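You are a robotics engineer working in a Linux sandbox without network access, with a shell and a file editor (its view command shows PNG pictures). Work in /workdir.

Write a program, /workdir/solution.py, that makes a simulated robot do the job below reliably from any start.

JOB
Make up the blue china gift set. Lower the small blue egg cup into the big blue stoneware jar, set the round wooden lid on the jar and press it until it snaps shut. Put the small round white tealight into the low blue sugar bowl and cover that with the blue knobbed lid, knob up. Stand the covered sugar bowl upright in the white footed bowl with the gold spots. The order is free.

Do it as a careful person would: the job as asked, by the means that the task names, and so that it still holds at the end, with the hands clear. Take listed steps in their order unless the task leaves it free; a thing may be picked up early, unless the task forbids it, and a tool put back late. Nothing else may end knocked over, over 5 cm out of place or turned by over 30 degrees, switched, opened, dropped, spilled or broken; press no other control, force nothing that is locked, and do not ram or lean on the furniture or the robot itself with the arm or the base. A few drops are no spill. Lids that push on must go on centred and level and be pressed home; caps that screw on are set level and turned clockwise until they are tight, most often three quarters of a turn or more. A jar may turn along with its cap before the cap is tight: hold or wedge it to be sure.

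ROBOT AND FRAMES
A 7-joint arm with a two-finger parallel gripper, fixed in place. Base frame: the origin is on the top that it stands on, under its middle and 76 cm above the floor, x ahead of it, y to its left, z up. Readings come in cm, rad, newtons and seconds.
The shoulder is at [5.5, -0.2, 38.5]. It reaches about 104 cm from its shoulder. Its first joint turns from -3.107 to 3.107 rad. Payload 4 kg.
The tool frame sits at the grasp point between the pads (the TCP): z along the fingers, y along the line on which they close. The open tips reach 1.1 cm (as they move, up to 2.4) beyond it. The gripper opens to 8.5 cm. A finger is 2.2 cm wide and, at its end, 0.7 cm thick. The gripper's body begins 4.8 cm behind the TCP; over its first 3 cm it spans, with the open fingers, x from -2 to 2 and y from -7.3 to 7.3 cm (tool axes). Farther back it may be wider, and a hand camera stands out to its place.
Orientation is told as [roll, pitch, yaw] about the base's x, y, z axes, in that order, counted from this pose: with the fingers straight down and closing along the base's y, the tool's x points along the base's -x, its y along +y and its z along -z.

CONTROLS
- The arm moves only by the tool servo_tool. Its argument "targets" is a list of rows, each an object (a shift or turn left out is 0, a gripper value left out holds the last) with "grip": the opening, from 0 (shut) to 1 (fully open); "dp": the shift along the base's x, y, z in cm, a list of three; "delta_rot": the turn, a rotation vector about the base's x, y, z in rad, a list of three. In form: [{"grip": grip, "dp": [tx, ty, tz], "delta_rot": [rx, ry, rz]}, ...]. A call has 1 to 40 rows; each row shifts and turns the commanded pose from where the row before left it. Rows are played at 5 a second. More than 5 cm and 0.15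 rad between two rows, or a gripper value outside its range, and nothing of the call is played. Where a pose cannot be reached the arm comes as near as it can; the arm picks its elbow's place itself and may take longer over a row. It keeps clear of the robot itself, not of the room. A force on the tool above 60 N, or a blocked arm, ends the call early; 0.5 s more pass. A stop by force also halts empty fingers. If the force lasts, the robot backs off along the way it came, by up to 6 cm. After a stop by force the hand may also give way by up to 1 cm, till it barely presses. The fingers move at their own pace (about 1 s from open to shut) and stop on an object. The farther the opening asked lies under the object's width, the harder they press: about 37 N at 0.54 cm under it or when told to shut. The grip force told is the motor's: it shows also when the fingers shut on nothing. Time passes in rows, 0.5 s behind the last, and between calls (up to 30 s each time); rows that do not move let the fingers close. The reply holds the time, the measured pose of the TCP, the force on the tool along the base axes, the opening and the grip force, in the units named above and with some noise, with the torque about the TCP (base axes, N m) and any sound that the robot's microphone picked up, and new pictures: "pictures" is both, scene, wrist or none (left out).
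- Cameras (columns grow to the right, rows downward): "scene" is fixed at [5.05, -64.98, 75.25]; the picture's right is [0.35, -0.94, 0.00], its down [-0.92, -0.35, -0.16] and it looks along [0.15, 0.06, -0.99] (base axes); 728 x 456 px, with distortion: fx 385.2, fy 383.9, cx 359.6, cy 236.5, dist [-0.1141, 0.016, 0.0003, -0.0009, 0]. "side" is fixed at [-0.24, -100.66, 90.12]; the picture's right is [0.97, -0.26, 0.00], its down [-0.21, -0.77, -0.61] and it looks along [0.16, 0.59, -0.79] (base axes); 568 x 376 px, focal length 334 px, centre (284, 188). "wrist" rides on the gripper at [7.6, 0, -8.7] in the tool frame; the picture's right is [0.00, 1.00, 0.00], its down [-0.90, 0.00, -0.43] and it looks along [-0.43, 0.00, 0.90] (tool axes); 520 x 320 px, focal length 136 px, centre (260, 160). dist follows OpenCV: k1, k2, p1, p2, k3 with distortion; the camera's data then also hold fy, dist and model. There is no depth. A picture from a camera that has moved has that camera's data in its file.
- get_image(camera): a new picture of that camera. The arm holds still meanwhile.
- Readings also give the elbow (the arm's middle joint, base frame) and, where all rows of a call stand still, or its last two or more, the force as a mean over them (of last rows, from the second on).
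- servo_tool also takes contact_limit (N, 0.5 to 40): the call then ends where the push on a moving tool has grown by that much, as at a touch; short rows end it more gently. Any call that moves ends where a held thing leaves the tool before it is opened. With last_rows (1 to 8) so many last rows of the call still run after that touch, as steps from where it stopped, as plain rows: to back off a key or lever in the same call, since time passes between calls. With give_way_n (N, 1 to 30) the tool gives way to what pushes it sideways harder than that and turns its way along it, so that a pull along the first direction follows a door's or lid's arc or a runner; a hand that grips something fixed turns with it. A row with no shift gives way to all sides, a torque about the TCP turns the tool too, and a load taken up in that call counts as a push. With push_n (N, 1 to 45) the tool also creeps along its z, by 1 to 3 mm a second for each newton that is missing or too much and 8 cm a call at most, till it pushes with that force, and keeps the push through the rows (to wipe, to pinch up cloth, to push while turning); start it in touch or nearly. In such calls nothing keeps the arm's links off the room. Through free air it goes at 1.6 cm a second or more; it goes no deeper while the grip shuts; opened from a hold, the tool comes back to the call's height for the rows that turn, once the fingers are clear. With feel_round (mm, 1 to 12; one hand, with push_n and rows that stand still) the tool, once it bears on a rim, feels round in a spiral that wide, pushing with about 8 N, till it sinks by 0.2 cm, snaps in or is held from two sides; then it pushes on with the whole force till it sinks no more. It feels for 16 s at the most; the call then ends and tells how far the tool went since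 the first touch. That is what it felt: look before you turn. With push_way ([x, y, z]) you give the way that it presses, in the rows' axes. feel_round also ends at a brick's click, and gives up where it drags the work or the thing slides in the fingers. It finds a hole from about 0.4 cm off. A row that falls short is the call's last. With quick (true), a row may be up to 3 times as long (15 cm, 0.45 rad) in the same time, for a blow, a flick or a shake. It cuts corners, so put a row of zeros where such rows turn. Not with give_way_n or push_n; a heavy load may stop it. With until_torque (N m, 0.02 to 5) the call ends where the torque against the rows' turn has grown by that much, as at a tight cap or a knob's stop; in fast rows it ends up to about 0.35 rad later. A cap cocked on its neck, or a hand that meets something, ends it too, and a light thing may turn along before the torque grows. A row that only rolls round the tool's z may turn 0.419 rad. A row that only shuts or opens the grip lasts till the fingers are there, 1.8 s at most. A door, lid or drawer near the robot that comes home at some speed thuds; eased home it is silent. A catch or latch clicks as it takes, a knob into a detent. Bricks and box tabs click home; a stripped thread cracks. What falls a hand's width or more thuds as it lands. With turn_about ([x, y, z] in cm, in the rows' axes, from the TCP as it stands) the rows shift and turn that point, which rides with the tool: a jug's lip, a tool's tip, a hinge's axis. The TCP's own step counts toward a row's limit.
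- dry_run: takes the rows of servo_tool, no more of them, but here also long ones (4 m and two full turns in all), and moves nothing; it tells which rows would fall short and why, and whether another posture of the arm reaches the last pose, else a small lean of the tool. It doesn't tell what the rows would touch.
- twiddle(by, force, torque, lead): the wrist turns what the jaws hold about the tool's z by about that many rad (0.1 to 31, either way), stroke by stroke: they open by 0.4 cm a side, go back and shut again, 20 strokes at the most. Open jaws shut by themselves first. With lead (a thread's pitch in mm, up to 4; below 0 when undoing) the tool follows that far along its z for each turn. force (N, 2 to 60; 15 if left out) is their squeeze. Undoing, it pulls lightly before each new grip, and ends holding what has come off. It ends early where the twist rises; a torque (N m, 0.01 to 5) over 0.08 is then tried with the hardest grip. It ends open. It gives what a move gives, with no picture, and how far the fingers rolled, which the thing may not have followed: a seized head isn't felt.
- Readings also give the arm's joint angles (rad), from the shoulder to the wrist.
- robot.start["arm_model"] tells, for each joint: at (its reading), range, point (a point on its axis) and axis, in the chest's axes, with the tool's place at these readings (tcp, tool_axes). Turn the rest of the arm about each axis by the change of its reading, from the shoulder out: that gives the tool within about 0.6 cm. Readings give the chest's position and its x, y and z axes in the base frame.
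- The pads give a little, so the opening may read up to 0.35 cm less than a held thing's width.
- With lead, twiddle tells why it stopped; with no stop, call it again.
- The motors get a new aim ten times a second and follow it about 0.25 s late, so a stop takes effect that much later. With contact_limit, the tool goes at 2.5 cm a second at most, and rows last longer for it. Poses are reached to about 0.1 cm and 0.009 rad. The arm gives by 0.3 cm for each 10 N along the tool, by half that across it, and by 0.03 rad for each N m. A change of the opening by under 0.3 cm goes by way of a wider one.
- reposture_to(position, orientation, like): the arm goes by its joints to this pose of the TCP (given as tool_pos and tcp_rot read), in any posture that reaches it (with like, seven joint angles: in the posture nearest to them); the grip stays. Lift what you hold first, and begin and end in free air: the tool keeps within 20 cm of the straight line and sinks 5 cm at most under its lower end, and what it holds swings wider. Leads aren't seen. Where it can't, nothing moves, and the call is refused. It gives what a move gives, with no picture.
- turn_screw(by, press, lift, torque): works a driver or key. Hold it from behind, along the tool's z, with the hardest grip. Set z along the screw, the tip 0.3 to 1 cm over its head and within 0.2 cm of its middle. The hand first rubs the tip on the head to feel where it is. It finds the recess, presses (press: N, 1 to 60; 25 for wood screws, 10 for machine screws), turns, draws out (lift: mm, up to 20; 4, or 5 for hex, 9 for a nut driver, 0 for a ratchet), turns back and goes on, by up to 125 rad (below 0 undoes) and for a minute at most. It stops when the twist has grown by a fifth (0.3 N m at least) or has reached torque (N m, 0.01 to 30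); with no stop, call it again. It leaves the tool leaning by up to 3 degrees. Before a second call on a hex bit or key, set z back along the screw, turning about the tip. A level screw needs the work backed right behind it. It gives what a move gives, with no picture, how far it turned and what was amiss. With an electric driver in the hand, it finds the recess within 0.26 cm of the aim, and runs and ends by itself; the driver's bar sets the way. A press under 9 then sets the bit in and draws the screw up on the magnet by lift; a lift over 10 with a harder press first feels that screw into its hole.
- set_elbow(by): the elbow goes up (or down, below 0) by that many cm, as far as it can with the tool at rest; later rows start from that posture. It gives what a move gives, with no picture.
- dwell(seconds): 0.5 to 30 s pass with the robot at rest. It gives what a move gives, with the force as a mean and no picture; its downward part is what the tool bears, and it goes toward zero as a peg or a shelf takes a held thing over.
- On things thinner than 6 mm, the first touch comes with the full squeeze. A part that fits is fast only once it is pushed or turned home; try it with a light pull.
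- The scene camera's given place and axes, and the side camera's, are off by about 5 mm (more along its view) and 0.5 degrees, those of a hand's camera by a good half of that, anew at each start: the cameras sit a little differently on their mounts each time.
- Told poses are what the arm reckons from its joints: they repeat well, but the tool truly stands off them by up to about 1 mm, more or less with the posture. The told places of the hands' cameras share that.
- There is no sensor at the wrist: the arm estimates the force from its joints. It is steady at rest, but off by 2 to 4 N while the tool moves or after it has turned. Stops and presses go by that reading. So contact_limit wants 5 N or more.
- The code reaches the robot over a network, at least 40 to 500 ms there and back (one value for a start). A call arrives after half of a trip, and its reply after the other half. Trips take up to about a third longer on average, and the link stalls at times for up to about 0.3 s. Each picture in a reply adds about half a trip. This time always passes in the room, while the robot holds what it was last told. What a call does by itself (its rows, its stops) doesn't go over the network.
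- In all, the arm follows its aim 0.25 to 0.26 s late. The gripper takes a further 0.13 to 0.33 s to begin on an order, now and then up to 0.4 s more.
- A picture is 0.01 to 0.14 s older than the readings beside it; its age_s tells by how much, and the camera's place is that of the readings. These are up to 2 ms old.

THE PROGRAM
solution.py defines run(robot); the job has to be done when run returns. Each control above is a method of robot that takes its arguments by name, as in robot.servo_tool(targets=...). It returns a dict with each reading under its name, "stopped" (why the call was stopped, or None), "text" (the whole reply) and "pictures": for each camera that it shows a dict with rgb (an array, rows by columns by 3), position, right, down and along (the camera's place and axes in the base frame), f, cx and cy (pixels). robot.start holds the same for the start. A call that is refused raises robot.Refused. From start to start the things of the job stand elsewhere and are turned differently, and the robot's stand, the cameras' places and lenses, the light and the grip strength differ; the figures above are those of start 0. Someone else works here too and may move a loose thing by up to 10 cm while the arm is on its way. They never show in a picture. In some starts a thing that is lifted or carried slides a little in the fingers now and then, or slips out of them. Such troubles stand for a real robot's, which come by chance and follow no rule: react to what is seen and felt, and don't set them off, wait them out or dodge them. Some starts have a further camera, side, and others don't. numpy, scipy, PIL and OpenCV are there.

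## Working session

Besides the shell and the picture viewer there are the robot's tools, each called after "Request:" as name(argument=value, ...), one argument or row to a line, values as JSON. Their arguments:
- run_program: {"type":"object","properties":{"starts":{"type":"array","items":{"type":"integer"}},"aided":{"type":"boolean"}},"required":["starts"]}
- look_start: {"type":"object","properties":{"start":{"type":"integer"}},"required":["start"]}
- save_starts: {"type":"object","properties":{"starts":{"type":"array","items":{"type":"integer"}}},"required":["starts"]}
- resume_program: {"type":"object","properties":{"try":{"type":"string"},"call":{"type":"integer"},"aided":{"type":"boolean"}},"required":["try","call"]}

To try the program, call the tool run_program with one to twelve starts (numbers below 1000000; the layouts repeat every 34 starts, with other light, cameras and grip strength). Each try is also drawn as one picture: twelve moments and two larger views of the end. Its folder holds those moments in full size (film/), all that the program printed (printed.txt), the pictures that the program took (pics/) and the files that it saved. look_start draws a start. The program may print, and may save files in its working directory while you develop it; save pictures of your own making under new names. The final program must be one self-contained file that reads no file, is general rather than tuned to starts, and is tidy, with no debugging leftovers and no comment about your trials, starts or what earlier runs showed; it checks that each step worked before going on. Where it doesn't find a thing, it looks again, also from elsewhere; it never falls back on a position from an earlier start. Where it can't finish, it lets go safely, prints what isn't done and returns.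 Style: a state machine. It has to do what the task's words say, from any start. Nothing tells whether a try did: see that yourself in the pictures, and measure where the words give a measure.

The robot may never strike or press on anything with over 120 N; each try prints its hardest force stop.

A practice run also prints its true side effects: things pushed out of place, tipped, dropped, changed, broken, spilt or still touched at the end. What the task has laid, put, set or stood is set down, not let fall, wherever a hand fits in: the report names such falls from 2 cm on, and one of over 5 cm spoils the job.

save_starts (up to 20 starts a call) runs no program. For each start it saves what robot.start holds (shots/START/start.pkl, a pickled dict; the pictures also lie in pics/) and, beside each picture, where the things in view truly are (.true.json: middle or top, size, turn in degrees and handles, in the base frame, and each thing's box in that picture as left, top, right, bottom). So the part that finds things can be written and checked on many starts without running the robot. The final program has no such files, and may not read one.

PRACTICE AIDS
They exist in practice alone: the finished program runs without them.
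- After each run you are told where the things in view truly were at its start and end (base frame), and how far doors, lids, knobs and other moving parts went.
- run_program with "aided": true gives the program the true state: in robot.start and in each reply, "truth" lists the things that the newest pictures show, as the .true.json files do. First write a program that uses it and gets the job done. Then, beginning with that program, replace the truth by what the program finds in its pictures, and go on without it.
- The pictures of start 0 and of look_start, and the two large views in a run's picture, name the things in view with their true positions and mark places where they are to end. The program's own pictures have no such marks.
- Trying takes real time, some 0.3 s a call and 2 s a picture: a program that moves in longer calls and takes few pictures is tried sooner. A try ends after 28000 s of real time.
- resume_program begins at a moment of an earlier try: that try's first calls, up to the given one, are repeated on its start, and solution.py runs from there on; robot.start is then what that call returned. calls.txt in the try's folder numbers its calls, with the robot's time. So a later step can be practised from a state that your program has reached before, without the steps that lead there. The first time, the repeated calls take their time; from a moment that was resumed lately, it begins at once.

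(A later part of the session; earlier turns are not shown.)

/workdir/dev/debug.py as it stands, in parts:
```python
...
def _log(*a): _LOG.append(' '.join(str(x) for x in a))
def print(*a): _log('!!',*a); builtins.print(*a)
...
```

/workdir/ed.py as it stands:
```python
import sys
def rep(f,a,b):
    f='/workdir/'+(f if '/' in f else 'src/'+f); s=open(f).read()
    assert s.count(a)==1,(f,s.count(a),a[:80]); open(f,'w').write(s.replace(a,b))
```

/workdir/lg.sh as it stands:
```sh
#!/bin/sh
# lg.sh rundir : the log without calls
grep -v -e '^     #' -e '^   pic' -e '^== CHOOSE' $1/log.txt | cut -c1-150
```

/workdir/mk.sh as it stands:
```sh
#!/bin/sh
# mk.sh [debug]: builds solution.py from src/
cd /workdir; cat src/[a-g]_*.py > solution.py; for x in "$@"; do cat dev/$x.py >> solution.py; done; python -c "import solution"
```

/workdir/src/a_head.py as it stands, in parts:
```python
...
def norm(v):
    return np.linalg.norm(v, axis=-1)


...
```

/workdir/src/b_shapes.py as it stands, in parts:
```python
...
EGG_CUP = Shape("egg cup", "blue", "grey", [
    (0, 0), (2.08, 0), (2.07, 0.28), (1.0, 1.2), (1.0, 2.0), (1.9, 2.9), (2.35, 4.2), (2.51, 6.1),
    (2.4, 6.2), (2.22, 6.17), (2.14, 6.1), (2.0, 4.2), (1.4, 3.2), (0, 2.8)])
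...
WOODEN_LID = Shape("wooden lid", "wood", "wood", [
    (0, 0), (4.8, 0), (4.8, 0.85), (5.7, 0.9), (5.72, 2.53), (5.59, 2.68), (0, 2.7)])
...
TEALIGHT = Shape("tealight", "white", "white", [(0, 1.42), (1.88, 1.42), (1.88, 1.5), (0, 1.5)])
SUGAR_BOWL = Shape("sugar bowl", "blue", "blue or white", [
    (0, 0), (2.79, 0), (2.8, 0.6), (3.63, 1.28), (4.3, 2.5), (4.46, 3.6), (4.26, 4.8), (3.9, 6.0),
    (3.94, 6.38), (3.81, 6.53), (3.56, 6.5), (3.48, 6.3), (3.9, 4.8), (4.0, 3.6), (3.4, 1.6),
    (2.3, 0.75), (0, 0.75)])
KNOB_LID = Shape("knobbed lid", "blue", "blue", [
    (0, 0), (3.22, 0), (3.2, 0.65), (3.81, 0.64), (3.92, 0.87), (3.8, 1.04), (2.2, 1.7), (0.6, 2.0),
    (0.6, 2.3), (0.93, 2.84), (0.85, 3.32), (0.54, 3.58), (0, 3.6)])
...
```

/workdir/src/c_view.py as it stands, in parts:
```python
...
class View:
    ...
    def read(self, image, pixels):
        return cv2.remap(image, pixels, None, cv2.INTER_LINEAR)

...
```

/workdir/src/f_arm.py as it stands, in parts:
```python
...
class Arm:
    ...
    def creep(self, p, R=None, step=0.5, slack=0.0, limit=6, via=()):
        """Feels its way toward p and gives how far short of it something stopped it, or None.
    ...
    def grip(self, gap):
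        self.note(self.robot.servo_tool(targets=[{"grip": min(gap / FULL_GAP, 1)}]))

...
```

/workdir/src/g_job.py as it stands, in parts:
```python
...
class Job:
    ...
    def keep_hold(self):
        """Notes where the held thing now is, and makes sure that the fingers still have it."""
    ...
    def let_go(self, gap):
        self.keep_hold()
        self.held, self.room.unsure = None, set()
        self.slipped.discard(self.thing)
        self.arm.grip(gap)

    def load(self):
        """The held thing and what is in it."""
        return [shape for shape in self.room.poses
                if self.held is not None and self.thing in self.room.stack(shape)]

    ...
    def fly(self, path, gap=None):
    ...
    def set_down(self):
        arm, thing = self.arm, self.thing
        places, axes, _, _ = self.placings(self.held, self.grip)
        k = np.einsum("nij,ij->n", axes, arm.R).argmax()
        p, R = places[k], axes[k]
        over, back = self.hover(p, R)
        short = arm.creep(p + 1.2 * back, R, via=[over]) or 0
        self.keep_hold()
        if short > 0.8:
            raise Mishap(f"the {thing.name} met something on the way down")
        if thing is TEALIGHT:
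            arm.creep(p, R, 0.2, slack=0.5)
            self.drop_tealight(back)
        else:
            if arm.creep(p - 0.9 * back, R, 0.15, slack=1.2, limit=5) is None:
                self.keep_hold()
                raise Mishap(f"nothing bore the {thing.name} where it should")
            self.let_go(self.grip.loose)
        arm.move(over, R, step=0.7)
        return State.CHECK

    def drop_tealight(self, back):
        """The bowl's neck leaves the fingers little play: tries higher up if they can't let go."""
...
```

Request:
run_program(
  starts=[16,18,21,23,24,25,26,29,31,32,33],
  aided=true,
)

```text
start 16: the program ran to its end; ended at 330 s after 181 calls; force stops 0; side effects: none; picture: runs/020_start16/film.png
truly, at the start (base frame, cm): blue egg cup middle [23.1, 23.8, 3.1], turned -147.0 degrees; stoneware jar middle [46.4, 1.3, 6.1], turned -9.0 degrees; tealight middle [49.1, 12.2, 0.9], turned -63.0 degrees; sugar bowl middle [70.7, 20.3, 3.3], turned 26.0 degrees; sugar bowl lid middle [58.1, 18.1, 1.8], turned -4.0 degrees; footed bowl middle [76.3, 2.3, 3.4], turned -180.0 degrees; lid middle [35.0, 20.0, 1.4], turned 180.0 degrees; driftwood lamp middle [30.6, 1.1, 4.3], turned 88.0 degrees
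truly, at the end (base frame, cm): blue egg cup middle [46.3, 2.9, 3.5], turned 141.0 degrees; stoneware jar middle [46.4, 1.3, 6.1], turned -9.0 degrees; sugar bowl middle [76.2, 2.3, 6.3], turned 0.0 degrees; sugar bowl lid middle [76.0, 2.5, 10.7], turned -22.0 degrees; footed bowl middle [76.2, 2.2, 3.4], turned 180.0 degrees; lid middle [46.5, 1.3, 12.7], turned -179.0 degrees; driftwood lamp middle [30.6, 1.1, 4.3], turned 88.0 degrees; woven basket middle [42.8, -16.9, 8.7], turned -180.0 degrees; towel tassel middle [34.7, -10.1, 2.2]; towel tassel middle [34.2, -11.3, 1.8]; towel tassel middle [33.7, -13.1, 2.0]; fringed towel middle [42.5, -16.1, 2.0], its own corners [[48.6, -22.0, 2.3], [36.3, -22.2, 1.6], [36.4, -22.9, 3.7], [48.6, -22.5, 3.3]], 26% lying open; towel tassel middle [33.6, -14.6, 2.2]; plastic wrap middle [57.9, -16.3, 3.8]; round wooden tray middle [42.0, -16.6, 1.1], turned 180.0 degrees; towel tassel middle [33.6, -16.5, 2.2]
truly, parts that move: lamp switch slides from 0 (shut) to 7 (open) mm: 0 at the start, 0 to 0 on the way, 0 at the end; purse flap turns from 0 (shut) to 165 (open) degrees: 165 at the start, 165 to 165 on the way, 165 at the end; right long flap turns from 0 (shut) to 150 (open) degrees: 104 at the start, 104 to 104 on the way, 104 at the end; far short flap turns from 0 (shut) to 150 (open) degrees: 104 at the start, 104 to 104 on the way, 104 at the end; near short flap turns from 0 (shut) to 150 (open) degrees: 104 at the start, 104 to 104 on the way, 104 at the end; parcel scale tare button slides from 0 (shut) to 2 (open) mm: -0 at the start, -0 to -0 on the way, -0 at the end
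grasp: the egg cup is not in the fingers
The gift set is made up.

start 18: the program ran to its end; ended at 304 s after 164 calls; force stops 0; side effects: none; picture: runs/020_start18/film.png
truly, at the start (base frame, cm): blue egg cup middle [23.6, 21.8, 3.1], turned -117.0 degrees; stoneware jar middle [44.4, 2.7, 6.1], turned 0.0 degrees; tealight middle [63.1, -3.4, 0.9], turned 122.0 degrees; sugar bowl middle [68.1, 22.8, 3.3], turned -85.0 degrees; sugar bowl lid middle [51.3, 17.5, 1.8], turned -141.0 degrees; footed bowl middle [76.3, 2.2, 3.4], turned 180.0 degrees; lid middle [35.0, 20.0, 1.4], turned 180.0 degrees
truly, at the end (base frame, cm): blue egg cup middle [46.1, 4.1, 3.5], turned -73.0 degrees; stoneware jar middle [44.5, 2.7, 6.1], turned 0.0 degrees; sugar bowl middle [76.3, 2.2, 6.3], turned -106.0 degrees; sugar bowl lid middle [76.1, 2.5, 10.7], turned -169.0 degrees; footed bowl middle [76.3, 2.2, 3.4], turned -180.0 degrees; lid middle [44.5, 2.7, 12.6], turned -180.0 degrees; driftwood lamp middle [30.7, 1.1, 4.3], turned 88.0 degrees; woven basket middle [42.8, -16.9, 8.7], turned -180.0 degrees; towel tassel middle [34.7, -10.2, 2.2]; towel tassel middle [34.2, -11.4, 1.8]; towel tassel middle [33.7, -13.1, 2.0]; fringed towel middle [42.5, -16.2, 2.0], its own corners [[48.6, -22.1, 2.3], [36.3, -22.2, 1.6], [36.4, -22.9, 3.7], [48.6, -22.5, 3.3]], 26% lying open; towel tassel middle [33.6, -14.6, 2.2]; plastic wrap middle [57.9, -16.3, 3.8]; towel tassel middle [33.6, -16.5, 2.2]; round wooden tray middle [42.0, -16.7, 1.1], turned 180.0 degrees
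truly, parts that move: lamp switch slides from 0 (shut) to 7 (open) mm: 0 at the start, 0 to 0 on the way, 0 at the end; purse flap turns from 0 (shut) to 165 (open) degrees: 165 at the start, 165 to 165 on the way, 165 at the end; right long flap turns from 0 (shut) to 150 (open) degrees: 104 at the start, 104 to 104 on the way, 104 at the end; near short flap turns from 0 (shut) to 150 (open) degrees: 104 at the start, 104 to 104 on the way, 104 at the end; far short flap turns from 0 (shut) to 150 (open) degrees: 104 at the start, 104 to 104 on the way, 104 at the end
The gift set is made up.

start 21: the program ran to its end; ended at 363 s after 162 calls; force stops 0; side effects: none; picture: runs/020_start21/film.png
truly, at the start (base frame, cm): blue egg cup middle [29.6, 7.4, 3.1], turned -16.0 degrees; stoneware jar middle [41.7, -34.2, 6.1], turned -51.0 degrees; tealight middle [43.3, -48.1, 0.9], turned -138.0 degrees; sugar bowl middle [62.2, -28.1, 3.3], turned -64.0 degrees; sugar bowl lid middle [53.5, -19.8, 1.8], turned -108.0 degrees; footed bowl middle [55.5, -52.3, 3.4], turned 135.0 degrees; lid middle [38.9, -10.6, 1.4], turned 135.0 degrees
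truly, at the end (base frame, cm): blue egg cup middle [43.5, -34.3, 3.5], turned 105.0 degrees; stoneware jar middle [41.7, -34.2, 6.1], turned -51.0 degrees; sugar bowl middle [55.5, -52.3, 6.3], turned -88.0 degrees; sugar bowl lid middle [55.6, -52.1, 10.7], turned -137.0 degrees; footed bowl middle [55.5, -52.3, 3.4], turned 135.0 degrees; lid middle [41.7, -34.3, 12.7], turned 135.0 degrees; driftwood lamp middle [22.4, -20.9, 4.3], turned 43.0 degrees; woven basket middle [18.3, -42.2, 8.7], turned 135.0 degrees; plastic wrap middle [29.4, -52.4, 3.8]; fringed towel middle [18.6, -41.5, 2.0], its own corners [[18.8, -50.0, 2.3], [10.0, -41.4, 1.6], [9.5, -42.0, 3.7], [18.4, -50.3, 3.3]], 26% lying open; espresso cup middle [30.3, -51.7, 3.7], turned 135.0 degrees; round wooden tray middle [18.0, -41.5, 1.1], turned 135.0 degrees; square saucer middle [29.4, -52.4, 0.7], turned 137.0 degrees; towel tassel middle [10.9, -36.6, 2.2]; towel tassel middle [9.9, -37.8, 2.1]; towel tassel middle [8.9, -39.4, 1.8]
truly, parts that move: lamp switch slides from 0 (shut) to 7 (open) mm: 0 at the start, 0 to 0 on the way, 0 at the end; purse flap turns from 0 (shut) to 165 (open) degrees: 165 at the start, 165 to 165 on the way, 165 at the end; right long flap turns from 0 (shut) to 150 (open) degrees: 104 at the start, 104 to 104 on the way, 104 at the end; near short flap turns from 0 (shut) to 150 (open) degrees: 104 at the start, 104 to 104 on the way, 104 at the end
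The gift set is made up.

start 23: the program ran to its end; ended at 341 s after 163 calls; force stops 0; side effects: none; picture: runs/020_start23/film.png
truly, at the start (base frame, cm): blue egg cup middle [29.7, 7.8, 3.1], turned -133.0 degrees; stoneware jar middle [43.7, -39.9, 6.1], turned -99.0 degrees; tealight middle [52.3, -31.7, 0.9], turned -44.0 degrees; sugar bowl middle [79.8, -43.6, 3.3], turned 135.0 degrees; sugar bowl lid middle [47.9, -20.8, 1.8], turned 17.0 degrees; footed bowl middle [55.5, -52.3, 3.4], turned 135.0 degrees; woven basket middle [18.3, -42.2, 8.7], turned 135.0 degrees; fringed towel middle [18.6, -41.5, 2.0], its own corners [[18.8, -50.0, 2.3], [10.0, -41.4, 1.6], [9.5, -42.0, 3.7], [18.4, -50.3, 3.3]], 26% lying open; towel tassel middle [12.1, -35.4, 2.2]; towel tassel middle [10.9, -36.6, 2.2]; towel tassel middle [9.9, -37.8, 2.1]; towel tassel middle [13.5, -34.1, 2.2]; round wooden tray middle [18.0, -41.5, 1.1], turned 135.0 degrees; towel tassel middle [14.6, -33.1, 2.0]; plastic wrap middle [29.4, -52.4, 3.8]; towel tassel middle [8.9, -39.4, 1.8]
truly, at the end (base frame, cm): blue egg cup middle [45.7, -39.8, 3.5], turned -21.0 degrees; stoneware jar middle [43.7, -39.9, 6.1], turned -99.0 degrees; sugar bowl middle [55.5, -52.3, 6.3], turned 153.0 degrees; sugar bowl lid middle [55.5, -52.0, 10.7], turned -7.0 degrees; footed bowl middle [55.5, -52.3, 3.4], turned 135.0 degrees; lid middle [43.7, -39.9, 12.7], turned 134.0 degrees; woven basket middle [18.3, -42.2, 8.7], turned 135.0 degrees; plastic wrap middle [29.4, -52.4, 3.8]; espresso cup middle [30.3, -51.7, 3.7], turned 135.0 degrees; driftwood lamp middle [22.4, -20.9, 4.3], turned 43.0 degrees; fringed towel middle [18.6, -41.5, 2.0], its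 own corners [[18.8, -50.0, 2.3], [10.0, -41.4, 1.6], [9.5, -42.0, 3.7], [18.4, -50.3, 3.3]], 26% lying open; square saucer middle [29.4, -52.4, 0.7], turned 137.0 degrees; round wooden tray middle [18.0, -41.5, 1.1], turned 135.0 degrees; towel tassel middle [10.9, -36.6, 2.2]; towel tassel middle [9.9, -37.8, 2.1]; beaded purse middle [41.3, -63.2, 0.7], turned 132.0 degrees
truly, parts that move: right long flap turns from 0 (shut) to 150 (open) degrees: 104 at the start, 104 to 104 on the way, 104 at the end; near short flap turns from 0 (shut) to 150 (open) degrees: 104 at the start, 104 to 104 on the way, 104 at the end; purse flap turns from 0 (shut) to 165 (open) degrees: 165 at the start, 165 to 165 on the way, 165 at the end; far short flap turns from 0 (shut) to 150 (open) degrees: 104 at the start, 104 to 104 on the way, 104 at the end; lamp switch slides from 0 (shut) to 7 (open) mm: 0 at the start, 0 to 0 on the way, 0 at the end
The gift set is made up.

start 24: the program ran to its end; ended at 317 s after 163 calls; force stops 0; side effects: none; picture: runs/020_start24/film.png
truly, at the start (base frame, cm): blue egg cup middle [7.3, 25.8, 3.1], turned -73.0 degrees; stoneware jar middle [58.7, 1.2, 6.1], turned 171.0 degrees; tealight middle [59.7, 11.7, 0.9], turned 120.0 degrees; sugar bowl middle [56.2, 25.4, 3.3], turned 132.0 degrees; sugar bowl lid middle [47.1, 13.9, 1.8], turned -90.0 degrees; footed bowl middle [76.3, 2.2, 3.4], turned 180.0 degrees; woven basket middle [42.8, -16.9, 8.7], turned -180.0 degrees; driftwood lamp middle [30.7, 1.1, 4.3], turned 88.0 degrees; towel tassel middle [34.7, -10.2, 2.2]; plastic wrap middle [57.9, -16.3, 3.8]; towel tassel middle [34.2, -11.4, 1.8]; fringed towel middle [42.5, -16.2,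 2.0], its own corners [[48.6, -22.1, 2.3], [36.3, -22.2, 1.6], [36.4, -22.9, 3.7], [48.6, -22.5, 3.3]], 26% lying open; towel tassel middle [33.7, -13.1, 2.0]; espresso cup middle [57.9, -15.2, 3.7], turned 180.0 degrees; towel tassel middle [33.6, -14.6, 2.2]
truly, at the end (base frame, cm): blue egg cup middle [59.8, 2.4, 3.5], turned 4.0 degrees; stoneware jar middle [58.7, 1.2, 6.1], turned 171.0 degrees; sugar bowl middle [76.2, 2.2, 6.3], turned 103.0 degrees; sugar bowl lid middle [76.1, 2.5, 10.7], turned -118.0 degrees; footed bowl middle [76.3, 2.2, 3.4], turned 180.0 degrees; lid middle [58.7, 1.2, 12.6], turned -179.0 degrees; woven basket middle [42.8, -16.9, 8.7], turned -180.0 degrees; plastic wrap middle [57.9, -16.3, 3.8]; espresso cup middle [57.9, -15.2, 3.7], turned 180.0 degrees; driftwood lamp middle [30.7, 1.1, 4.3], turned 88.0 degrees; towel tassel middle [34.7, -10.2, 2.2]; fringed towel middle [42.5, -16.2, 2.0], its own corners [[48.6, -22.1, 2.3], [36.3, -22.2, 1.6], [36.4, -22.9, 3.7], [48.6, -22.5, 3.3]], 26% lying open; square saucer middle [57.8, -16.3, 0.7], turned -178.0 degrees; towel tassel middle [34.2, -11.4, 1.8]; round wooden tray middle [42.0, -16.7, 1.1], turned 180.0 degrees; towel tassel middle [33.7, -13.1, 2.0]
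truly, parts that move: parcel scale tare button slides from 0 (shut) to 2 (open) mm: -0 at the start, -0 to -0 on the way, -0 at the end; purse flap turns from 0 (shut) to 165 (open) degrees: 165 at the start, 165 to 165 on the way, 165 at the end; lamp switch slides from 0 (shut) to 7 (open) mm: 0 at the start, 0 to 0 on the way, 0 at the end; right long flap turns from 0 (shut) to 150 (open) degrees: 104 at the start, 104 to 104 on the way, 104 at the end
The gift set is made up.

start 25: the program ran to its end; ended at 359 s after 169 calls; force stops 0; side effects: none; picture: runs/020_start25/film.png
truly, at the start (base frame, cm): blue egg cup middle [24.3, 19.7, 3.1], turned -38.0 degrees; stoneware jar middle [51.3, 3.9, 6.1], turned -77.0 degrees; tealight middle [63.7, 15.1, 0.9], turned -23.0 degrees; sugar bowl middle [70.2, 25.6, 3.3], turned -59.0 degrees; sugar bowl lid middle [51.3, 19.4, 1.8], turned -138.0 degrees; footed bowl middle [76.3, 2.2, 3.4], turned 180.0 degrees; woven basket middle [42.8, -16.9, 8.7], turned -180.0 degrees; fringed towel middle [42.5, -16.2, 2.0], its own corners [[48.6, -22.1, 2.3], [36.3, -22.2, 1.6], [36.4, -22.9, 3.7], [48.6, -22.5, 3.3]], 26% lying open; towel tassel middle [33.6, -18.2, 2.2]; towel tassel middle [33.7, -19.7, 2.1]; towel tassel middle [33.6, -16.5, 2.2]; towel tassel middle [34.1, -21.6, 1.8]; towel tassel middle [33.6, -14.6, 2.2]; towel tassel middle [33.7, -13.1, 2.0]; plastic wrap middle [57.9, -16.3, 3.8]; round wooden tray middle [42.0, -16.7, 1.1], turned 180.0 degrees
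truly, at the end (base frame, cm): blue egg cup middle [51.8, 5.6, 3.5], turned 108.0 degrees; stoneware jar middle [51.3, 3.9, 6.1], turned -77.0 degrees; sugar bowl middle [76.2, 2.2, 6.3], turned -72.0 degrees; sugar bowl lid middle [76.0, 2.6, 10.7], turned -157.0 degrees; footed bowl middle [76.3, 2.2, 3.4], turned -180.0 degrees; lid middle [51.3, 3.9, 12.7], turned -179.0 degrees; driftwood lamp middle [30.7, 1.1, 4.3], turned 88.0 degrees; woven basket middle [42.8, -16.9, 8.7], turned -180.0 degrees; towel tassel middle [34.7, -10.2, 2.2]; towel tassel middle [34.2, -11.4, 1.8]; towel tassel middle [33.7, -13.1, 2.0]; fringed towel middle [42.5, -16.2, 2.0], its own corners [[48.6, -22.1, 2.3], [36.3, -22.2, 1.6], [36.4, -22.9, 3.7], [48.6, -22.5, 3.3]], 26% lying open; towel tassel middle [33.6, -14.6, 2.2]; plastic wrap middle [57.9, -16.3, 3.8]; round wooden tray middle [42.0, -16.7, 1.1], turned 180.0 degrees; towel tassel middle [33.6, -16.5, 2.2]
truly, parts that move: lamp switch slides from 0 (shut) to 7 (open) mm: 0 at the start, 0 to 0 on the way, 0 at the end; purse flap turns from 0 (shut) to 165 (open) degrees: 165 at the start, 165 to 165 on the way, 165 at the end; right long flap turns from 0 (shut) to 150 (open) degrees: 104 at the start, 104 to 104 on the way, 104 at the end; far short flap turns from 0 (shut) to 150 (open) degrees: 104 at the start, 104 to 104 on the way, 104 at the end; near short flap turns from 0 (shut) to 150 (open) degrees: 104 at the start, 104 to 104 on the way, 104 at the end
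The gift set is made up.

start 26: the program ran to its end; ended at 361 s after 169 calls; force stops 0; side effects: none; picture: runs/020_start26/film.png
truly, at the start (base frame, cm): blue egg cup middle [17.2, 23.9, 3.1], turned -155.0 degrees; stoneware jar middle [47.7, 4.0, 6.1], turned -13.0 degrees; tealight middle [59.5, 1.2, 0.9], turned -172.0 degrees; sugar bowl middle [72.5, 24.4, 3.3], turned -6.0 degrees; sugar bowl lid middle [48.6, 17.1, 1.8], turned 80.0 degrees; footed bowl middle [76.3, 2.3, 3.4], turned -180.0 degrees; woven basket middle [42.8, -16.9, 8.7], turned -180.0 degrees; plastic wrap middle [57.9, -16.3, 3.8]; lamp switch middle [33.6, 1.9, 4.7], slid to 0.0 (shut 0.0, open 0.7); espresso cup middle [57.9, -15.1, 3.7], turned -180.0 degrees; fringed towel middle [42.5, -16.1, 2.0], its own corners [[48.6, -22.0, 2.3], [36.3, -22.2, 1.6], [36.4, -22.9, 3.7], [48.6, -22.5, 3.3]], 26% lying open; towel tassel middle [34.7, -10.1, 2.2]; towel tassel middle [34.2, -11.3, 1.8]; round wooden tray middle [42.0, -16.6, 1.1], turned 180.0 degrees; driftwood lamp middle [30.6, 1.1, 4.3], turned 88.0 degrees; towel tassel middle [33.7, -13.1, 2.0]
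truly, at the end (base frame, cm): blue egg cup middle [48.4, 5.9, 3.5], turned -30.0 degrees; stoneware jar middle [47.7, 4.0, 6.1], turned -13.0 degrees; sugar bowl middle [76.3, 2.3, 6.3], turned -20.0 degrees; sugar bowl lid middle [76.1, 2.5, 10.7], turned 64.0 degrees; footed bowl middle [76.3, 2.2, 3.4], turned -180.0 degrees; lid middle [47.8, 4.0, 12.7], turned -177.0 degrees; lamp switch middle [33.6, 1.9, 4.7], slid to 0.0 (shut 0.0, open 0.7); driftwood lamp middle [30.6, 1.1, 4.3], turned 88.0 degrees; woven basket middle [42.8, -16.9, 8.7], turned -180.0 degrees; towel tassel middle [34.7, -10.1, 2.2]; towel tassel middle [34.2, -11.3, 1.8]; towel tassel middle [33.7, -13.1, 2.0]; fringed towel middle [42.5, -16.1, 2.0], its own corners [[48.6, -22.0, 2.3], [36.3, -22.2, 1.6], [36.4, -22.9, 3.7], [48.6, -22.5, 3.3]], 26% lying open; towel tassel middle [33.6, -14.6, 2.2]; towel tassel middle [33.6, -16.5, 2.2]; plastic wrap middle [57.9, -16.3, 3.8]
truly, parts that move: lamp switch slides from 0 (shut) to 7 (open) mm: 0 at the start, 0 to 0 on the way, 0 at the end; purse flap turns from 0 (shut) to 165 (open) degrees: 165 at the start, 165 to 165 on the way, 165 at the end; right long flap turns from 0 (shut) to 150 (open) degrees: 104 at the start, 104 to 104 on the way, 104 at the end; far short flap turns from 0 (shut) to 150 (open) degrees: 104 at the start, 104 to 104 on the way, 104 at the end; near short flap turns from 0 (shut) to 150 (open) degrees: 104 at the start, 104 to 104 on the way, 104 at the end
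The gift set is made up.

start 29: the program ran to its end; ended at 323 s after 181 calls; force stops 0; side effects: none; picture: runs/020_start29/film.png
truly, at the start (base frame, cm): blue egg cup middle [24.8, 22.4, 3.1], turned 161.0 degrees; stoneware jar middle [51.1, 1.9, 6.1], turned 8.0 degrees; tealight middle [64.9, 9.8, 0.9], turned 76.0 degrees; sugar bowl middle [67.2, 23.9, 3.3], turned 107.0 degrees; sugar bowl lid middle [52.7, 25.7, 1.8], turned -95.0 degrees; footed bowl middle [76.3, 2.3, 3.4], turned -180.0 degrees; lid middle [35.0, 20.0, 1.4], turned 180.0 degrees; driftwood lamp middle [30.6, 1.1, 4.3], turned 88.0 degrees
truly, at the end (base frame, cm): blue egg cup middle [51.6, 3.6, 3.5], turned 88.0 degrees; stoneware jar middle [51.1, 1.9, 6.1], turned 8.0 degrees; sugar bowl middle [76.2, 2.3, 6.3], turned 87.0 degrees; sugar bowl lid middle [76.2, 2.5, 10.7], turned -123.0 degrees; footed bowl middle [76.3, 2.2, 3.4], turned -180.0 degrees; lid middle [51.1, 1.9, 12.6], turned -179.0 degrees; driftwood lamp middle [30.6, 1.1, 4.3], turned 88.0 degrees; woven basket middle [42.8, -16.9, 8.7], turned -180.0 degrees; towel tassel middle [34.7, -10.1, 2.2]; towel tassel middle [34.2, -11.3, 1.8]; towel tassel middle [33.7, -13.1, 2.0]; fringed towel middle [42.5, -16.1, 2.0], its own corners [[48.6, -22.0, 2.3], [36.3, -22.2, 1.6], [36.4, -22.9, 3.7], [48.6, -22.5, 3.3]], 26% lying open; towel tassel middle [33.6, -14.6, 2.2]; plastic wrap middle [57.9, -16.3, 3.8]; round wooden tray middle [42.0, -16.6, 1.1], turned 180.0 degrees; towel tassel middle [33.6, -16.5, 2.2]
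truly, parts that move: lamp switch slides from 0 (shut) to 7 (open) mm: 0 at the start, 0 to 0 on the way, 0 at the end; purse flap turns from 0 (shut) to 165 (open) degrees: 165 at the start, 165 to 165 on the way, 165 at the end; right long flap turns from 0 (shut) to 150 (open) degrees: 104 at the start, 104 to 104 on the way, 104 at the end; parcel scale tare button slides from 0 (shut) to 2 (open) mm: -0 at the start, -0 to -0 on the way, -0 at the end
grasp: the egg cup is not in the fingers
The gift set is made up.

start 31: the program ran to its end; ended at 334 s after 173 calls; force stops 0; side effects: none; picture: runs/020_start31/film.png
truly, at the start (base frame, cm): blue egg cup middle [13.8, 23.7, 3.1], turned -128.0 degrees; stoneware jar middle [46.9, 5.7, 6.1], turned -79.0 degrees; tealight middle [61.3, 6.6, 0.9], turned -129.0 degrees; sugar bowl middle [62.0, 18.9, 3.3], turned -63.0 degrees; sugar bowl lid middle [49.0, 22.1, 1.8], turned -55.0 degrees; footed bowl middle [76.3, 2.2, 3.4], turned 180.0 degrees; lid middle [35.0, 20.0, 1.4], turned 180.0 degrees
truly, at the end (base frame, cm): blue egg cup middle [47.3, 7.4, 3.5], turned 140.0 degrees; stoneware jar middle [46.9, 5.7, 6.1], turned -79.0 degrees; sugar bowl middle [76.2, 2.2, 6.3], turned -79.0 degrees; sugar bowl lid middle [76.1, 2.5, 10.7], turned -83.0 degrees; footed bowl middle [76.3, 2.2, 3.4], turned 180.0 degrees; lid middle [46.9, 5.7, 12.6], turned -179.0 degrees; driftwood lamp middle [30.7, 1.1, 4.3], turned 88.0 degrees; towel tassel middle [34.7, -10.2, 2.2]; woven basket middle [42.8, -16.9, 8.7], turned -180.0 degrees; towel tassel middle [34.2, -11.4, 1.8]; towel tassel middle [33.7, -13.1, 2.0]; towel tassel middle [33.6, -14.6, 2.2]; fringed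 towel middle [42.5, -16.2, 2.0], its own corners [[48.6, -22.1, 2.3], [36.3, -22.2, 1.6], [36.4, -22.9, 3.7], [48.6, -22.5, 3.3]], 26% lying open; towel tassel middle [33.6, -16.5, 2.2]; round wooden tray middle [42.0, -16.7, 1.1], turned 180.0 degrees; plastic wrap middle [57.9, -16.3, 3.8]
truly, parts that move: lamp switch slides from 0 (shut) to 7 (open) mm: 0 at the start, 0 to 0 on the way, 0 at the end; purse flap turns from 0 (shut) to 165 (open) degrees: 165 at the start, 165 to 165 on the way, 165 at the end; right long flap turns from 0 (shut) to 150 (open) degrees: 104 at the start, 104 to 104 on the way, 104 at the end; parcel scale tare button slides from 0 (shut) to 2 (open) mm: -0 at the start, -0 to -0 on the way, -0 at the end
The gift set is made up.

start 32: the program ran to its end; ended at 294 s after 162 calls; force stops 0; side effects: none; picture: runs/020_start32/film.png
truly, at the start (base frame, cm): blue egg cup middle [7.3, 26.3, 3.1], turned 85.0 degrees; stoneware jar middle [49.9, 8.6, 6.1], turned 0.0 degrees; tealight middle [62.8, -1.9, 0.9], turned 58.0 degrees; sugar bowl middle [66.2, 23.3, 3.3], turned -166.0 degrees; sugar bowl lid middle [49.3, 23.8, 1.8], turned -173.0 degrees; footed bowl middle [76.3, 2.2, 3.4], turned 180.0 degrees; woven basket middle [42.8, -16.9, 8.7], turned -180.0 degrees; driftwood lamp middle [30.7, 1.1, 4.3], turned 88.0 degrees; towel tassel middle [34.7, -10.2, 2.2]; plastic wrap middle [57.9, -16.3, 3.8]; towel tassel middle [34.2, -11.4, 1.8]; fringed towel middle [42.5, -16.2, 2.0], its own corners [[48.6, -22.1, 2.3], [36.3, -22.2, 1.6], [36.4, -22.9, 3.7], [48.6, -22.5, 3.3]], 26% lying open; towel tassel middle [33.7, -13.1, 2.0]; espresso cup middle [57.9, -15.2, 3.7], turned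 180.0 degrees; towel tassel middle [33.6, -14.6, 2.2]; round wooden tray middle [42.0, -16.7, 1.1], turned 180.0 degrees
truly, at the end (base frame, cm): blue egg cup middle [50.1, 10.5, 3.5], turned -152.0 degrees; stoneware jar middle [49.9, 8.6, 6.1], turned 0.0 degrees; sugar bowl middle [76.2, 2.2, 6.3], turned 170.0 degrees; sugar bowl lid middle [76.1, 2.5, 10.7], turned 149.0 degrees; footed bowl middle [76.3, 2.2, 3.4], turned 180.0 degrees; lid middle [49.9, 8.6, 12.6], turned 179.0 degrees; driftwood lamp middle [30.7, 1.1, 4.3], turned 88.0 degrees; woven basket middle [42.8, -16.9, 8.7], turned -180.0 degrees; towel tassel middle [34.7, -10.2, 2.2]; towel tassel middle [34.2, -11.4, 1.8]; towel tassel middle [33.7, -13.1, 2.0]; towel tassel middle [33.6, -14.6, 2.2]; fringed towel middle [42.5, -16.2, 2.0], its own corners [[48.6, -22.1, 2.3], [36.3, -22.2, 1.6], [36.4, -22.9, 3.7], [48.6, -22.5, 3.3]], 26% lying open; towel tassel middle [33.6, -16.5, 2.2]; plastic wrap middle [57.9, -16.3, 3.8]; round wooden tray middle [42.0, -16.7, 1.1], turned 180.0 degrees
truly, parts that move: parcel scale tare button slides from 0 (shut) to 2 (open) mm: -0 at the start, -0 to -0 on the way, -0 at the end; purse flap turns from 0 (shut) to 165 (open) degrees: 165 at the start, 165 to 165 on the way, 165 at the end; lamp switch slides from 0 (shut) to 7 (open) mm: 0 at the start, 0 to 0 on the way, 0 at the end; right long flap turns from 0 (shut) to 150 (open) degrees: 104 at the start, 104 to 104 on the way, 104 at the end
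The gift set is made up.

start 33: the program ran to its end; ended at 350 s after 181 calls; force stops 0; side effects: none; picture: runs/020_start33/film.png
truly, at the start (base frame, cm): blue egg cup middle [32.0, 1.8, 3.1], turned 10.0 degrees; stoneware jar middle [41.1, -28.6, 6.1], turned 23.0 degrees; tealight middle [51.3, -36.6, 0.9], turned -101.0 degrees; sugar bowl middle [65.4, -34.3, 3.3], turned -147.0 degrees; sugar bowl lid middle [51.5, -18.0, 1.8], turned -36.0 degrees; footed bowl middle [55.5, -52.3, 3.4], turned 135.0 degrees; woven basket middle [18.3, -42.2, 8.7], turned 135.0 degrees; towel tassel middle [9.9, -37.8, 2.1]; towel tassel middle [10.9, -36.6, 2.2]; fringed towel middle [18.6, -41.5, 2.0], its own corners [[18.8, -50.0, 2.3], [10.0, -41.4, 1.6], [9.5, -42.0, 3.7], [18.4, -50.3, 3.3]], 26% lying open; towel tassel middle [12.1, -35.4, 2.2]; towel tassel middle [8.9, -39.4, 1.8]; towel tassel middle [13.5, -34.1, 2.2]; towel tassel middle [14.6, -33.1, 2.0]; round wooden tray middle [18.0, -41.5, 1.1], turned 135.0 degrees; towel tassel middle [16.1, -32.2, 1.8]
truly, at the end (base frame, cm): blue egg cup middle [43.0, -28.9, 3.5], turned 121.0 degrees; stoneware jar middle [41.1, -28.7, 6.1], turned 23.0 degrees; sugar bowl middle [55.5, -52.3, 6.3], turned -167.0 degrees; sugar bowl lid middle [55.7, -52.1, 10.7], turned -74.0 degrees; footed bowl middle [55.5, -52.3, 3.4], turned 135.0 degrees; lid middle [41.1, -28.6, 12.7], turned 135.0 degrees; driftwood lamp middle [22.4, -20.9, 4.3], turned 43.0 degrees; woven basket middle [18.3, -42.2, 8.7], turned 135.0 degrees; fringed towel middle [18.6, -41.5, 2.0], its own corners [[18.8, -50.0, 2.3], [10.0, -41.4, 1.6], [9.5, -42.0, 3.7], [18.4, -50.3, 3.3]], 26% lying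 open; towel tassel middle [12.1, -35.4, 2.2]; round wooden tray middle [18.0, -41.5, 1.1], turned 135.0 degrees; plastic wrap middle [29.4, -52.4, 3.8]; towel tassel middle [10.9, -36.6, 2.2]; espresso cup middle [30.3, -51.7, 3.7], turned 135.0 degrees; towel tassel middle [9.9, -37.8, 2.1]; square saucer middle [29.4, -52.4, 0.7], turned 137.0 degrees
truly, parts that move: lamp switch slides from 0 (shut) to 7 (open) mm: 0 at the start, 0 to 0 on the way, 0 at the end; purse flap turns from 0 (shut) to 165 (open) degrees: 165 at the start, 165 to 165 on the way, 165 at the end; right long flap turns from 0 (shut) to 150 (open) degrees: 104 at the start, 104 to 104 on the way, 104 at the end; far short flap turns from 0 (shut) to 150 (open) degrees: 104 at the start, 104 to 104 on the way, 104 at the end; near short flap turns from 0 (shut) to 150 (open) degrees: 104 at the start, 104 to 104 on the way, 104 at the end
grasp: the tealight is not in the fingers
The gift set is made up.
```

```bash
cd /workdir && mkdir -p bak && cp -r src bak/src_020 && cat > fin.py <<'EOF'
import pickle,glob,sys,numpy as np
np.set_printoptions(precision=2,suppress=True)
for d in sorted(sum([glob.glob(a) for a in sys.argv[1:]],[])):
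    C=pickle.load(open(d+'/calls.pkl','rb')); T={}; heard=[]; fm=0
    for n,k,r in C:
        for t in r.get('truth') or []: T[t['name']]=t
        if r.get('heard'): heard.append(str(r['heard']))
        if 'ft_force' in r: fm=max(fm,np.linalg.norm(r['ft_force']))
    s=''
    if T:
        c=lambda n:np.array(T[n]['centre']); s='tilt bowl %s knob %s tea %s egg %s lid %s knob-bowl %s'%(*[T[n]['tilt'] for n in('sugar bowl','sugar bowl lid','tealight','blue egg cup','lid')],c('sugar bowl lid')-c('sugar bowl'))
    print(d[5:],s,'F %.0f'%fm,' '.join(heard)[:70])
EOF
python fin.py 'runs/020_*'; for s in 16 29 33; do ./lg.sh runs/020_start$s | grep -B3 -A5 '!! grasp' | grep -E "confirm|search" | cut -c1-130; done
```

```text
020_start16 tilt bowl 3 knob 3 tea 3 egg 0 lid 0 knob-bowl [-0.2  0.2  4.4] F 21 snap
020_start18 tilt bowl 2 knob 2 tea 2 egg 0 lid 0 knob-bowl [-0.2  0.3  4.4] F 28 snap
020_start21 tilt bowl 3 knob 3 tea 3 egg 0 lid 0 knob-bowl [0.1 0.2 4.4] F 20 snap
020_start23 tilt bowl 4 knob 4 tea 4 egg 0 lid 0 knob-bowl [0.  0.3 4.4] F 18 snap
020_start24 tilt bowl 4 knob 4 tea 4 egg 0 lid 0 knob-bowl [-0.1  0.3  4.4] F 17 snap
020_start25 tilt bowl 5 knob 5 tea 5 egg 0 lid 0 knob-bowl [-0.2  0.4  4.4] F 23 snap
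020_start26 tilt bowl 4 knob 4 tea 4 egg 0 lid 0 knob-bowl [-0.2  0.2  4.4] F 16 snap
020_start29 tilt bowl 4 knob 4 tea 4 egg 0 lid 0 knob-bowl [0.  0.2 4.4] F 16 snap
020_start31 tilt bowl 5 knob 5 tea 5 egg 0 lid 0 knob-bowl [-0.1  0.3  4.4] F 21 snap
020_start32 tilt bowl 6 knob 6 tea 6 egg 0 lid 0 knob-bowl [-0.1  0.3  4.4] F 18 snap
020_start33 tilt bowl 4 knob 4 tea 4 egg 0 lid 0 knob-bowl [0.2 0.2 4.4] F 21 snap
   confirm True merit 0.66 view 0.94 egg cup [23.09 23.75  3.1 ] tilt 0.0 | err [-0.01 -0.05  0.  ] true tilt 0
   search True merit 0.71 view 1.00 egg cup [16.85 26.04  3.1 ] tilt 0.0 | err [ 0.05 -0.06  0.  ] true tilt 0
   search True merit 0.86 view 1.00 egg cup [16.76 26.02  3.1 ] tilt 0.0 | err [-0.04 -0.08  0.  ] true tilt 0
   confirm True merit 0.68 view 0.94 egg cup [24.7  22.48  3.1 ] tilt 0.0 | err [-0.1   0.08  0.  ] true tilt 0
   search True merit 0.80 view 1.00 egg cup [17.46 20.44  3.1 ] tilt 0.0 | err [-0.14  0.04  0.  ] true tilt 0
   search True merit 0.86 view 1.00 egg cup [17.46 20.46  3.1 ] tilt 0.0 | err [-0.14  0.06  0.  ] true tilt 0
   confirm True merit 1.05 view 1.00 tealight [ 51.44 -36.77   0.85] tilt 0.0 | err [ 0.14 -0.17 -0.05] true tilt 0
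   search True merit 1.15 view 1.00 tealight [ 46.07 -36.48   0.85] tilt 0.0 | err [ 0.07 -0.08 -0.05] true tilt 0
   search True merit 1.13 view 1.00 tealight [ 46.05 -36.48   0.85] tilt 0.0 | err [ 0.05 -0.08 -0.05] true tilt 0
```

```bash
cd /workdir && cat > tl.py <<'EOF'
import pickle,sys,re,numpy as np
d=sys.argv[1]; L=open(d+'/log.txt').read(); C=pickle.load(open(d+'/calls.pkl','rb'))
seg=L[L.index('== CARRY sugar'):L.index('== GRASP knob')]
for l in seg.split('\n'):
    if l.startswith('   pic') or 'follow_up' in l: continue
    print(l[:140])
EOF
python tl.py runs/020_start32; for d in runs/020_*; do echo $d $(awk '/^==/{s=$2 $3} /confirm/ && /sugar bowl \[/ && (s=="CHECKsugar"||s=="CARRYsugar"){match($0,/tilt [0-9.]+/); printf "%s est %s true %s; ", s,substr($0,RSTART+5,RLENGTH-5),$NF}' $d/log.txt); done
```

```text
== CARRY sugar bowl cpu 21
     #48 servo 14  t 107.6 [73.41, -0.05, 16.23] F [-1.7, 0.2, -2.8] gap 0.73  
   confirm True merit 0.68 view 0.63 sugar bowl [76.41  2.37 12.23] tilt 3.7 | err [ 0.11  0.07 -0.07] true tilt 3
   confirm True merit 0.60 view 0.56 footed bowl [76.34  2.25  3.4 ] tilt 0.0 | err [0.04 0.05 0.  ] true tilt 0
== SET_DOWN sugar bowl cpu 21
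     #50 servo 12 L t 110.9 [73.32, 0.24, 11.69] F [-0.1, -0.6, -1.8] gap 0.73  
     #51 servo 14 L t 113.9 [73.39, 0.27, 10.52] F [0.7, 0.4, -2.1] gap 0.73 in row 12: the force on the tool changed 
     #52 servo 1  t 115.1 [73.4, 0.27, 10.52] F [1.1, 0.4, -0.6] gap 2.16  
     #53 servo 9  t 117.4 [73.41, 0.18, 16.31] F [0.3, 1.2, -0.1] gap 2.16  
== CHECK sugar bowl cpu 21
     #54 servo 3  t 118.7 [70.77, 7.63, 16.17] F [-0.7, 0.1, -0.3] gap 2.16  
     #56 servo 4  t 120.3 [78.52, 11.22, 21.98] F [-0.5, 0.7, -0.4] gap 2.16  
     #58 servo 5  t 122.0 [68.69, 0.71, 16.74] F [0.1, 0.0, -0.3] gap 2.16  
   confirm True merit 0.93 view 1.00 footed bowl [76.35  2.3   3.4 ] tilt 0.0 | err [0.05 0.1  0.  ] true tilt 0
   confirm True merit 0.69 view 1.00 sugar bowl [76.37  2.31  6.29] tilt 2.4 | err [ 0.07  0.11 -0.11] true tilt 1
   confirm True merit 1.10 view 1.00 tealight [76.41  2.36  4.76] tilt 1.1 | err [ 0.11  0.06 -0.04] true tilt 1
   misfit [ 0.14 -0.02  2.4 ]
== CHOOSE sugar bowl cpu 22

runs/020_start16 CARRYsugar est 4.3 true 3; CHECKsugar est 2.1 true 1;
runs/020_start18 CARRYsugar est 4.8 true 6; CHECKsugar est 2.3 true 1;
runs/020_start21 CARRYsugar est 4.7 true 3; CHECKsugar est 2.0 true 2;
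runs/020_start23 CARRYsugar est 5.5 true 5; CHECKsugar est 2.2 true 0;
runs/020_start24 CARRYsugar est 4.2 true 4; CHECKsugar est 1.6 true 0;
runs/020_start25 CARRYsugar est 5.6 true 5; CHECKsugar est 3.4 true 1;
runs/020_start26 CARRYsugar est 4.9 true 4; CHECKsugar est 2.0 true 1;
runs/020_start29 CARRYsugar est 4.1 true 4; CHECKsugar est 1.7 true 1;
runs/020_start31 CARRYsugar est 4.1 true 3; CHECKsugar est 2.8 true 1;
runs/020_start32 CARRYsugar est 3.7 true 3; CHECKsugar est 2.4 true 1;
runs/020_start33 CARRYsugar est 4.8 true 4; CHECKsugar est 1.9 true 1;
```

```bash
cd /workdir && sed -n '/== GRASP knob/,/== CHECK knob/p' runs/020_start32/log.txt | grep -v -E "pic|follow" | cut -c1-140; grep -h -A7 '== CARRY knob' runs/020_*/log.txt | grep 'confirm.*knobbed' | cut -c16-130; grep -h -A2 '== SET_DOWN knob' runs/020_*/log.txt | grep '#' | awk '{printf "%s %s %s %s | ", $9,$11,$12,$13} NR%2==0{print ""}'
```

```text
== GRASP knobbed lid cpu 22
   plan [49.21 23.85  4.58] att [-0.05 -0.07 -0.68] 
     #60 servo 9  t 125.6 [48.49, 23.98, 13.65] F [0.3, 1.0, -1.2] gap 3.35  
   confirm True merit 0.78 view 1.00 knobbed lid [49.4 23.8  1.8] tilt 0.0 | err [0.1 0.  0. ] true tilt 0
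     #64 servo 19 L t 130.3 [49.26, 23.77, 4.47] F [-0.3, -0.4, 1.2] gap 3.35  
     #65 servo 1  t 131.7 [49.26, 23.77, 4.48] F [0.0, -0.3, 2.0] gap 1.92  
     #66 servo 1  t 132.6 [49.24, 23.77, 6.32] F [-0.3, -0.5, 0.0] gap 1.92  
== CARRY knobbed lid cpu 23
     #67 servo 21  t 137.6 [76.08, 2.63, 16.1] F [-0.6, 0.0, -0.5] gap 1.92  
   confirm True merit 0.51 view 0.69 knobbed lid [76.27  2.5  13.25] tilt 1.5 | err [ 0.07 -0.   -0.25] true tilt 2
   confirm True merit 0.55 view 0.69 footed bowl [76.34  2.28  3.4 ] tilt 0.0 | err [0.04 0.08 0.  ] true tilt 0
== SET_DOWN knobbed lid cpu 23
     #69 servo 6 L t 139.6 [76.02, 2.84, 14.7] F [2.1, -0.5, 0.5] gap 1.92  
     #70 servo 15 L t 143.0 [76.0, 2.79, 13.31] F [-1.0, 1.3, 1.2] gap 1.92 in row 14: the force on the tool changed 
     #71 servo 1  t 144.1 [76.0, 2.79, 13.3] F [-1.6, 1.1, -0.1] gap 2.81  
     #72 servo 5  t 145.7 [76.02, 2.77, 16.37] F [0.3, 0.5, -0.9] gap 2.81  
== CHECK knobbed lid cpu 23
 merit 0.52 view 0.75 knobbed lid [76.47  2.14 13.55] tilt 1.2 | err [ 0.27 -0.26  0.05] true tilt 2
 merit 0.51 view 0.69 knobbed lid [76.48  2.55 13.52] tilt 2.9 | err [ 0.28 -0.05  0.12] true tilt 3
 merit 0.58 view 0.69 knobbed lid [ 55.85 -52.43  13.39] tilt 3.1 | err [ 0.05 -0.23 -0.11] true tilt 2
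 merit 0.58 view 0.63 knobbed lid [ 55.47 -52.33  13.51] tilt 0.7 | err [ 0.07 -0.13  0.01] true tilt 2
 merit 0.59 view 0.69 knobbed lid [76.26  2.4  13.49] tilt 4.0 | err [ 0.16 -0.   -0.01] true tilt 2
 merit 0.47 view 0.69 knobbed lid [76.48  2.47 13.63] tilt 3.3 | err [ 0.18 -0.03  0.03] true tilt 3
 merit 0.54 view 0.75 knobbed lid [76.35  2.41 13.15] tilt 3.0 | err [ 0.15  0.01 -0.05] true tilt 2
 merit 0.58 view 0.69 knobbed lid [76.18  2.31 13.36] tilt 1.7 | err [-0.02 -0.09 -0.04] true tilt 2
 merit 0.58 view 0.69 knobbed lid [76.22  2.03 13.5 ] tilt 2.0 | err [ 0.22 -0.17 -0.1 ] true tilt 3
 merit 0.51 view 0.69 knobbed lid [76.27  2.5  13.25] tilt 1.5 | err [ 0.07 -0.   -0.25] true tilt 2
 merit 0.51 view 0.69 knobbed lid [ 55.78 -52.55  13.26] tilt 1.9 | err [ 0.08 -0.25 -0.14] true tilt 2
14.42] [0.8, -0.4, 1.1] | 13.31] [-1.6, 0.5, 1.5] | 
14.51] [-0.2, 2.7, -2.5] | 14.46] [-1.8, -1.1, -1.3] | 
14.66] [1.4, -0.8, -0.4] | 13.4] [0.2, -1.0, 0.2] | 
14.41] [0.3, 0.1, 0.7] | 13.3] [0.0, 0.6, 0.5] | 
14.56] [-1.0, -0.1, 0.5] | 13.39] [-1.8, 1.3, -0.5] | 
14.64] [0.8, -2.0, -0.1] | 13.44] [-0.2, -0.5, 0.0] | 
14.83] [-0.5, 0.1, 1.1] | 13.63] [0.0, 1.3, -1.5] | 
14.73] [-3.1, -0.2, -1.7] | 13.5] [-0.3, -0.9, 3.0] | 
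14.68] [-1.1, 0.7, -0.3] | 13.48] [0.2, -3.6, 1.3] | 
14.7] [2.1, -0.5, 0.5] | 13.31] [-1.0, 1.3, 1.2] | 
14.64] [1.5, -0.2, 0.3] | 13.45] [0.3, 0.2, 0.2] | 
```

```bash
cd /workdir && cat > e_tmp.py <<'EOF'
from ed import rep
rep('g_job.py','''            self.drop_tealight(back)
        else:
''','''            self.drop_tealight(back)
        elif thing is KNOB_LID:  # let go with its plug in the mouth: a push would tip the bowl
            arm.creep(p + 0.3 * back, R, 0.2, slack=0.3, limit=5)
            self.let_go(self.grip.loose)
        else:
''')
EOF
python e_tmp.py
cat > dev/nojar.py <<'EOF'

_done=Job.done
Job.done=lambda s,t: t in (EGG_CUP,WOODEN_LID) or _done(s,t)
EOF
cat > dev/drop.py <<'EOF'

# opens the fingers once for each of the chosen things at a random point of its carry (recovery practice)
import random
_DROP={TEALIGHT,SUGAR_BOWL,KNOB_LID,EGG_CUP}
_low=Job.low_course
def _lc(s,p,R):
    path=_low(s,p,R)
    if s.thing in _DROP:
        _DROP.discard(s.thing); rnd=random.Random(repr(s.robot.start['tool_pos'])+s.thing.name+'a')
        k=max(1,int(len(path)*rnd.random()**.5)); s.fly(path[:k]); s.arm.grip(s.grip.wide+1); s.arm.grip(0)
        _log('!! DROP',s.thing.name,'%d/%d'%(k,len(path)),s.room.poses[s.thing].at); s.keep_hold()
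    return path
Job.low_course=_lc
EOF
./mk.sh debug drop
```

```text
(no output)
```

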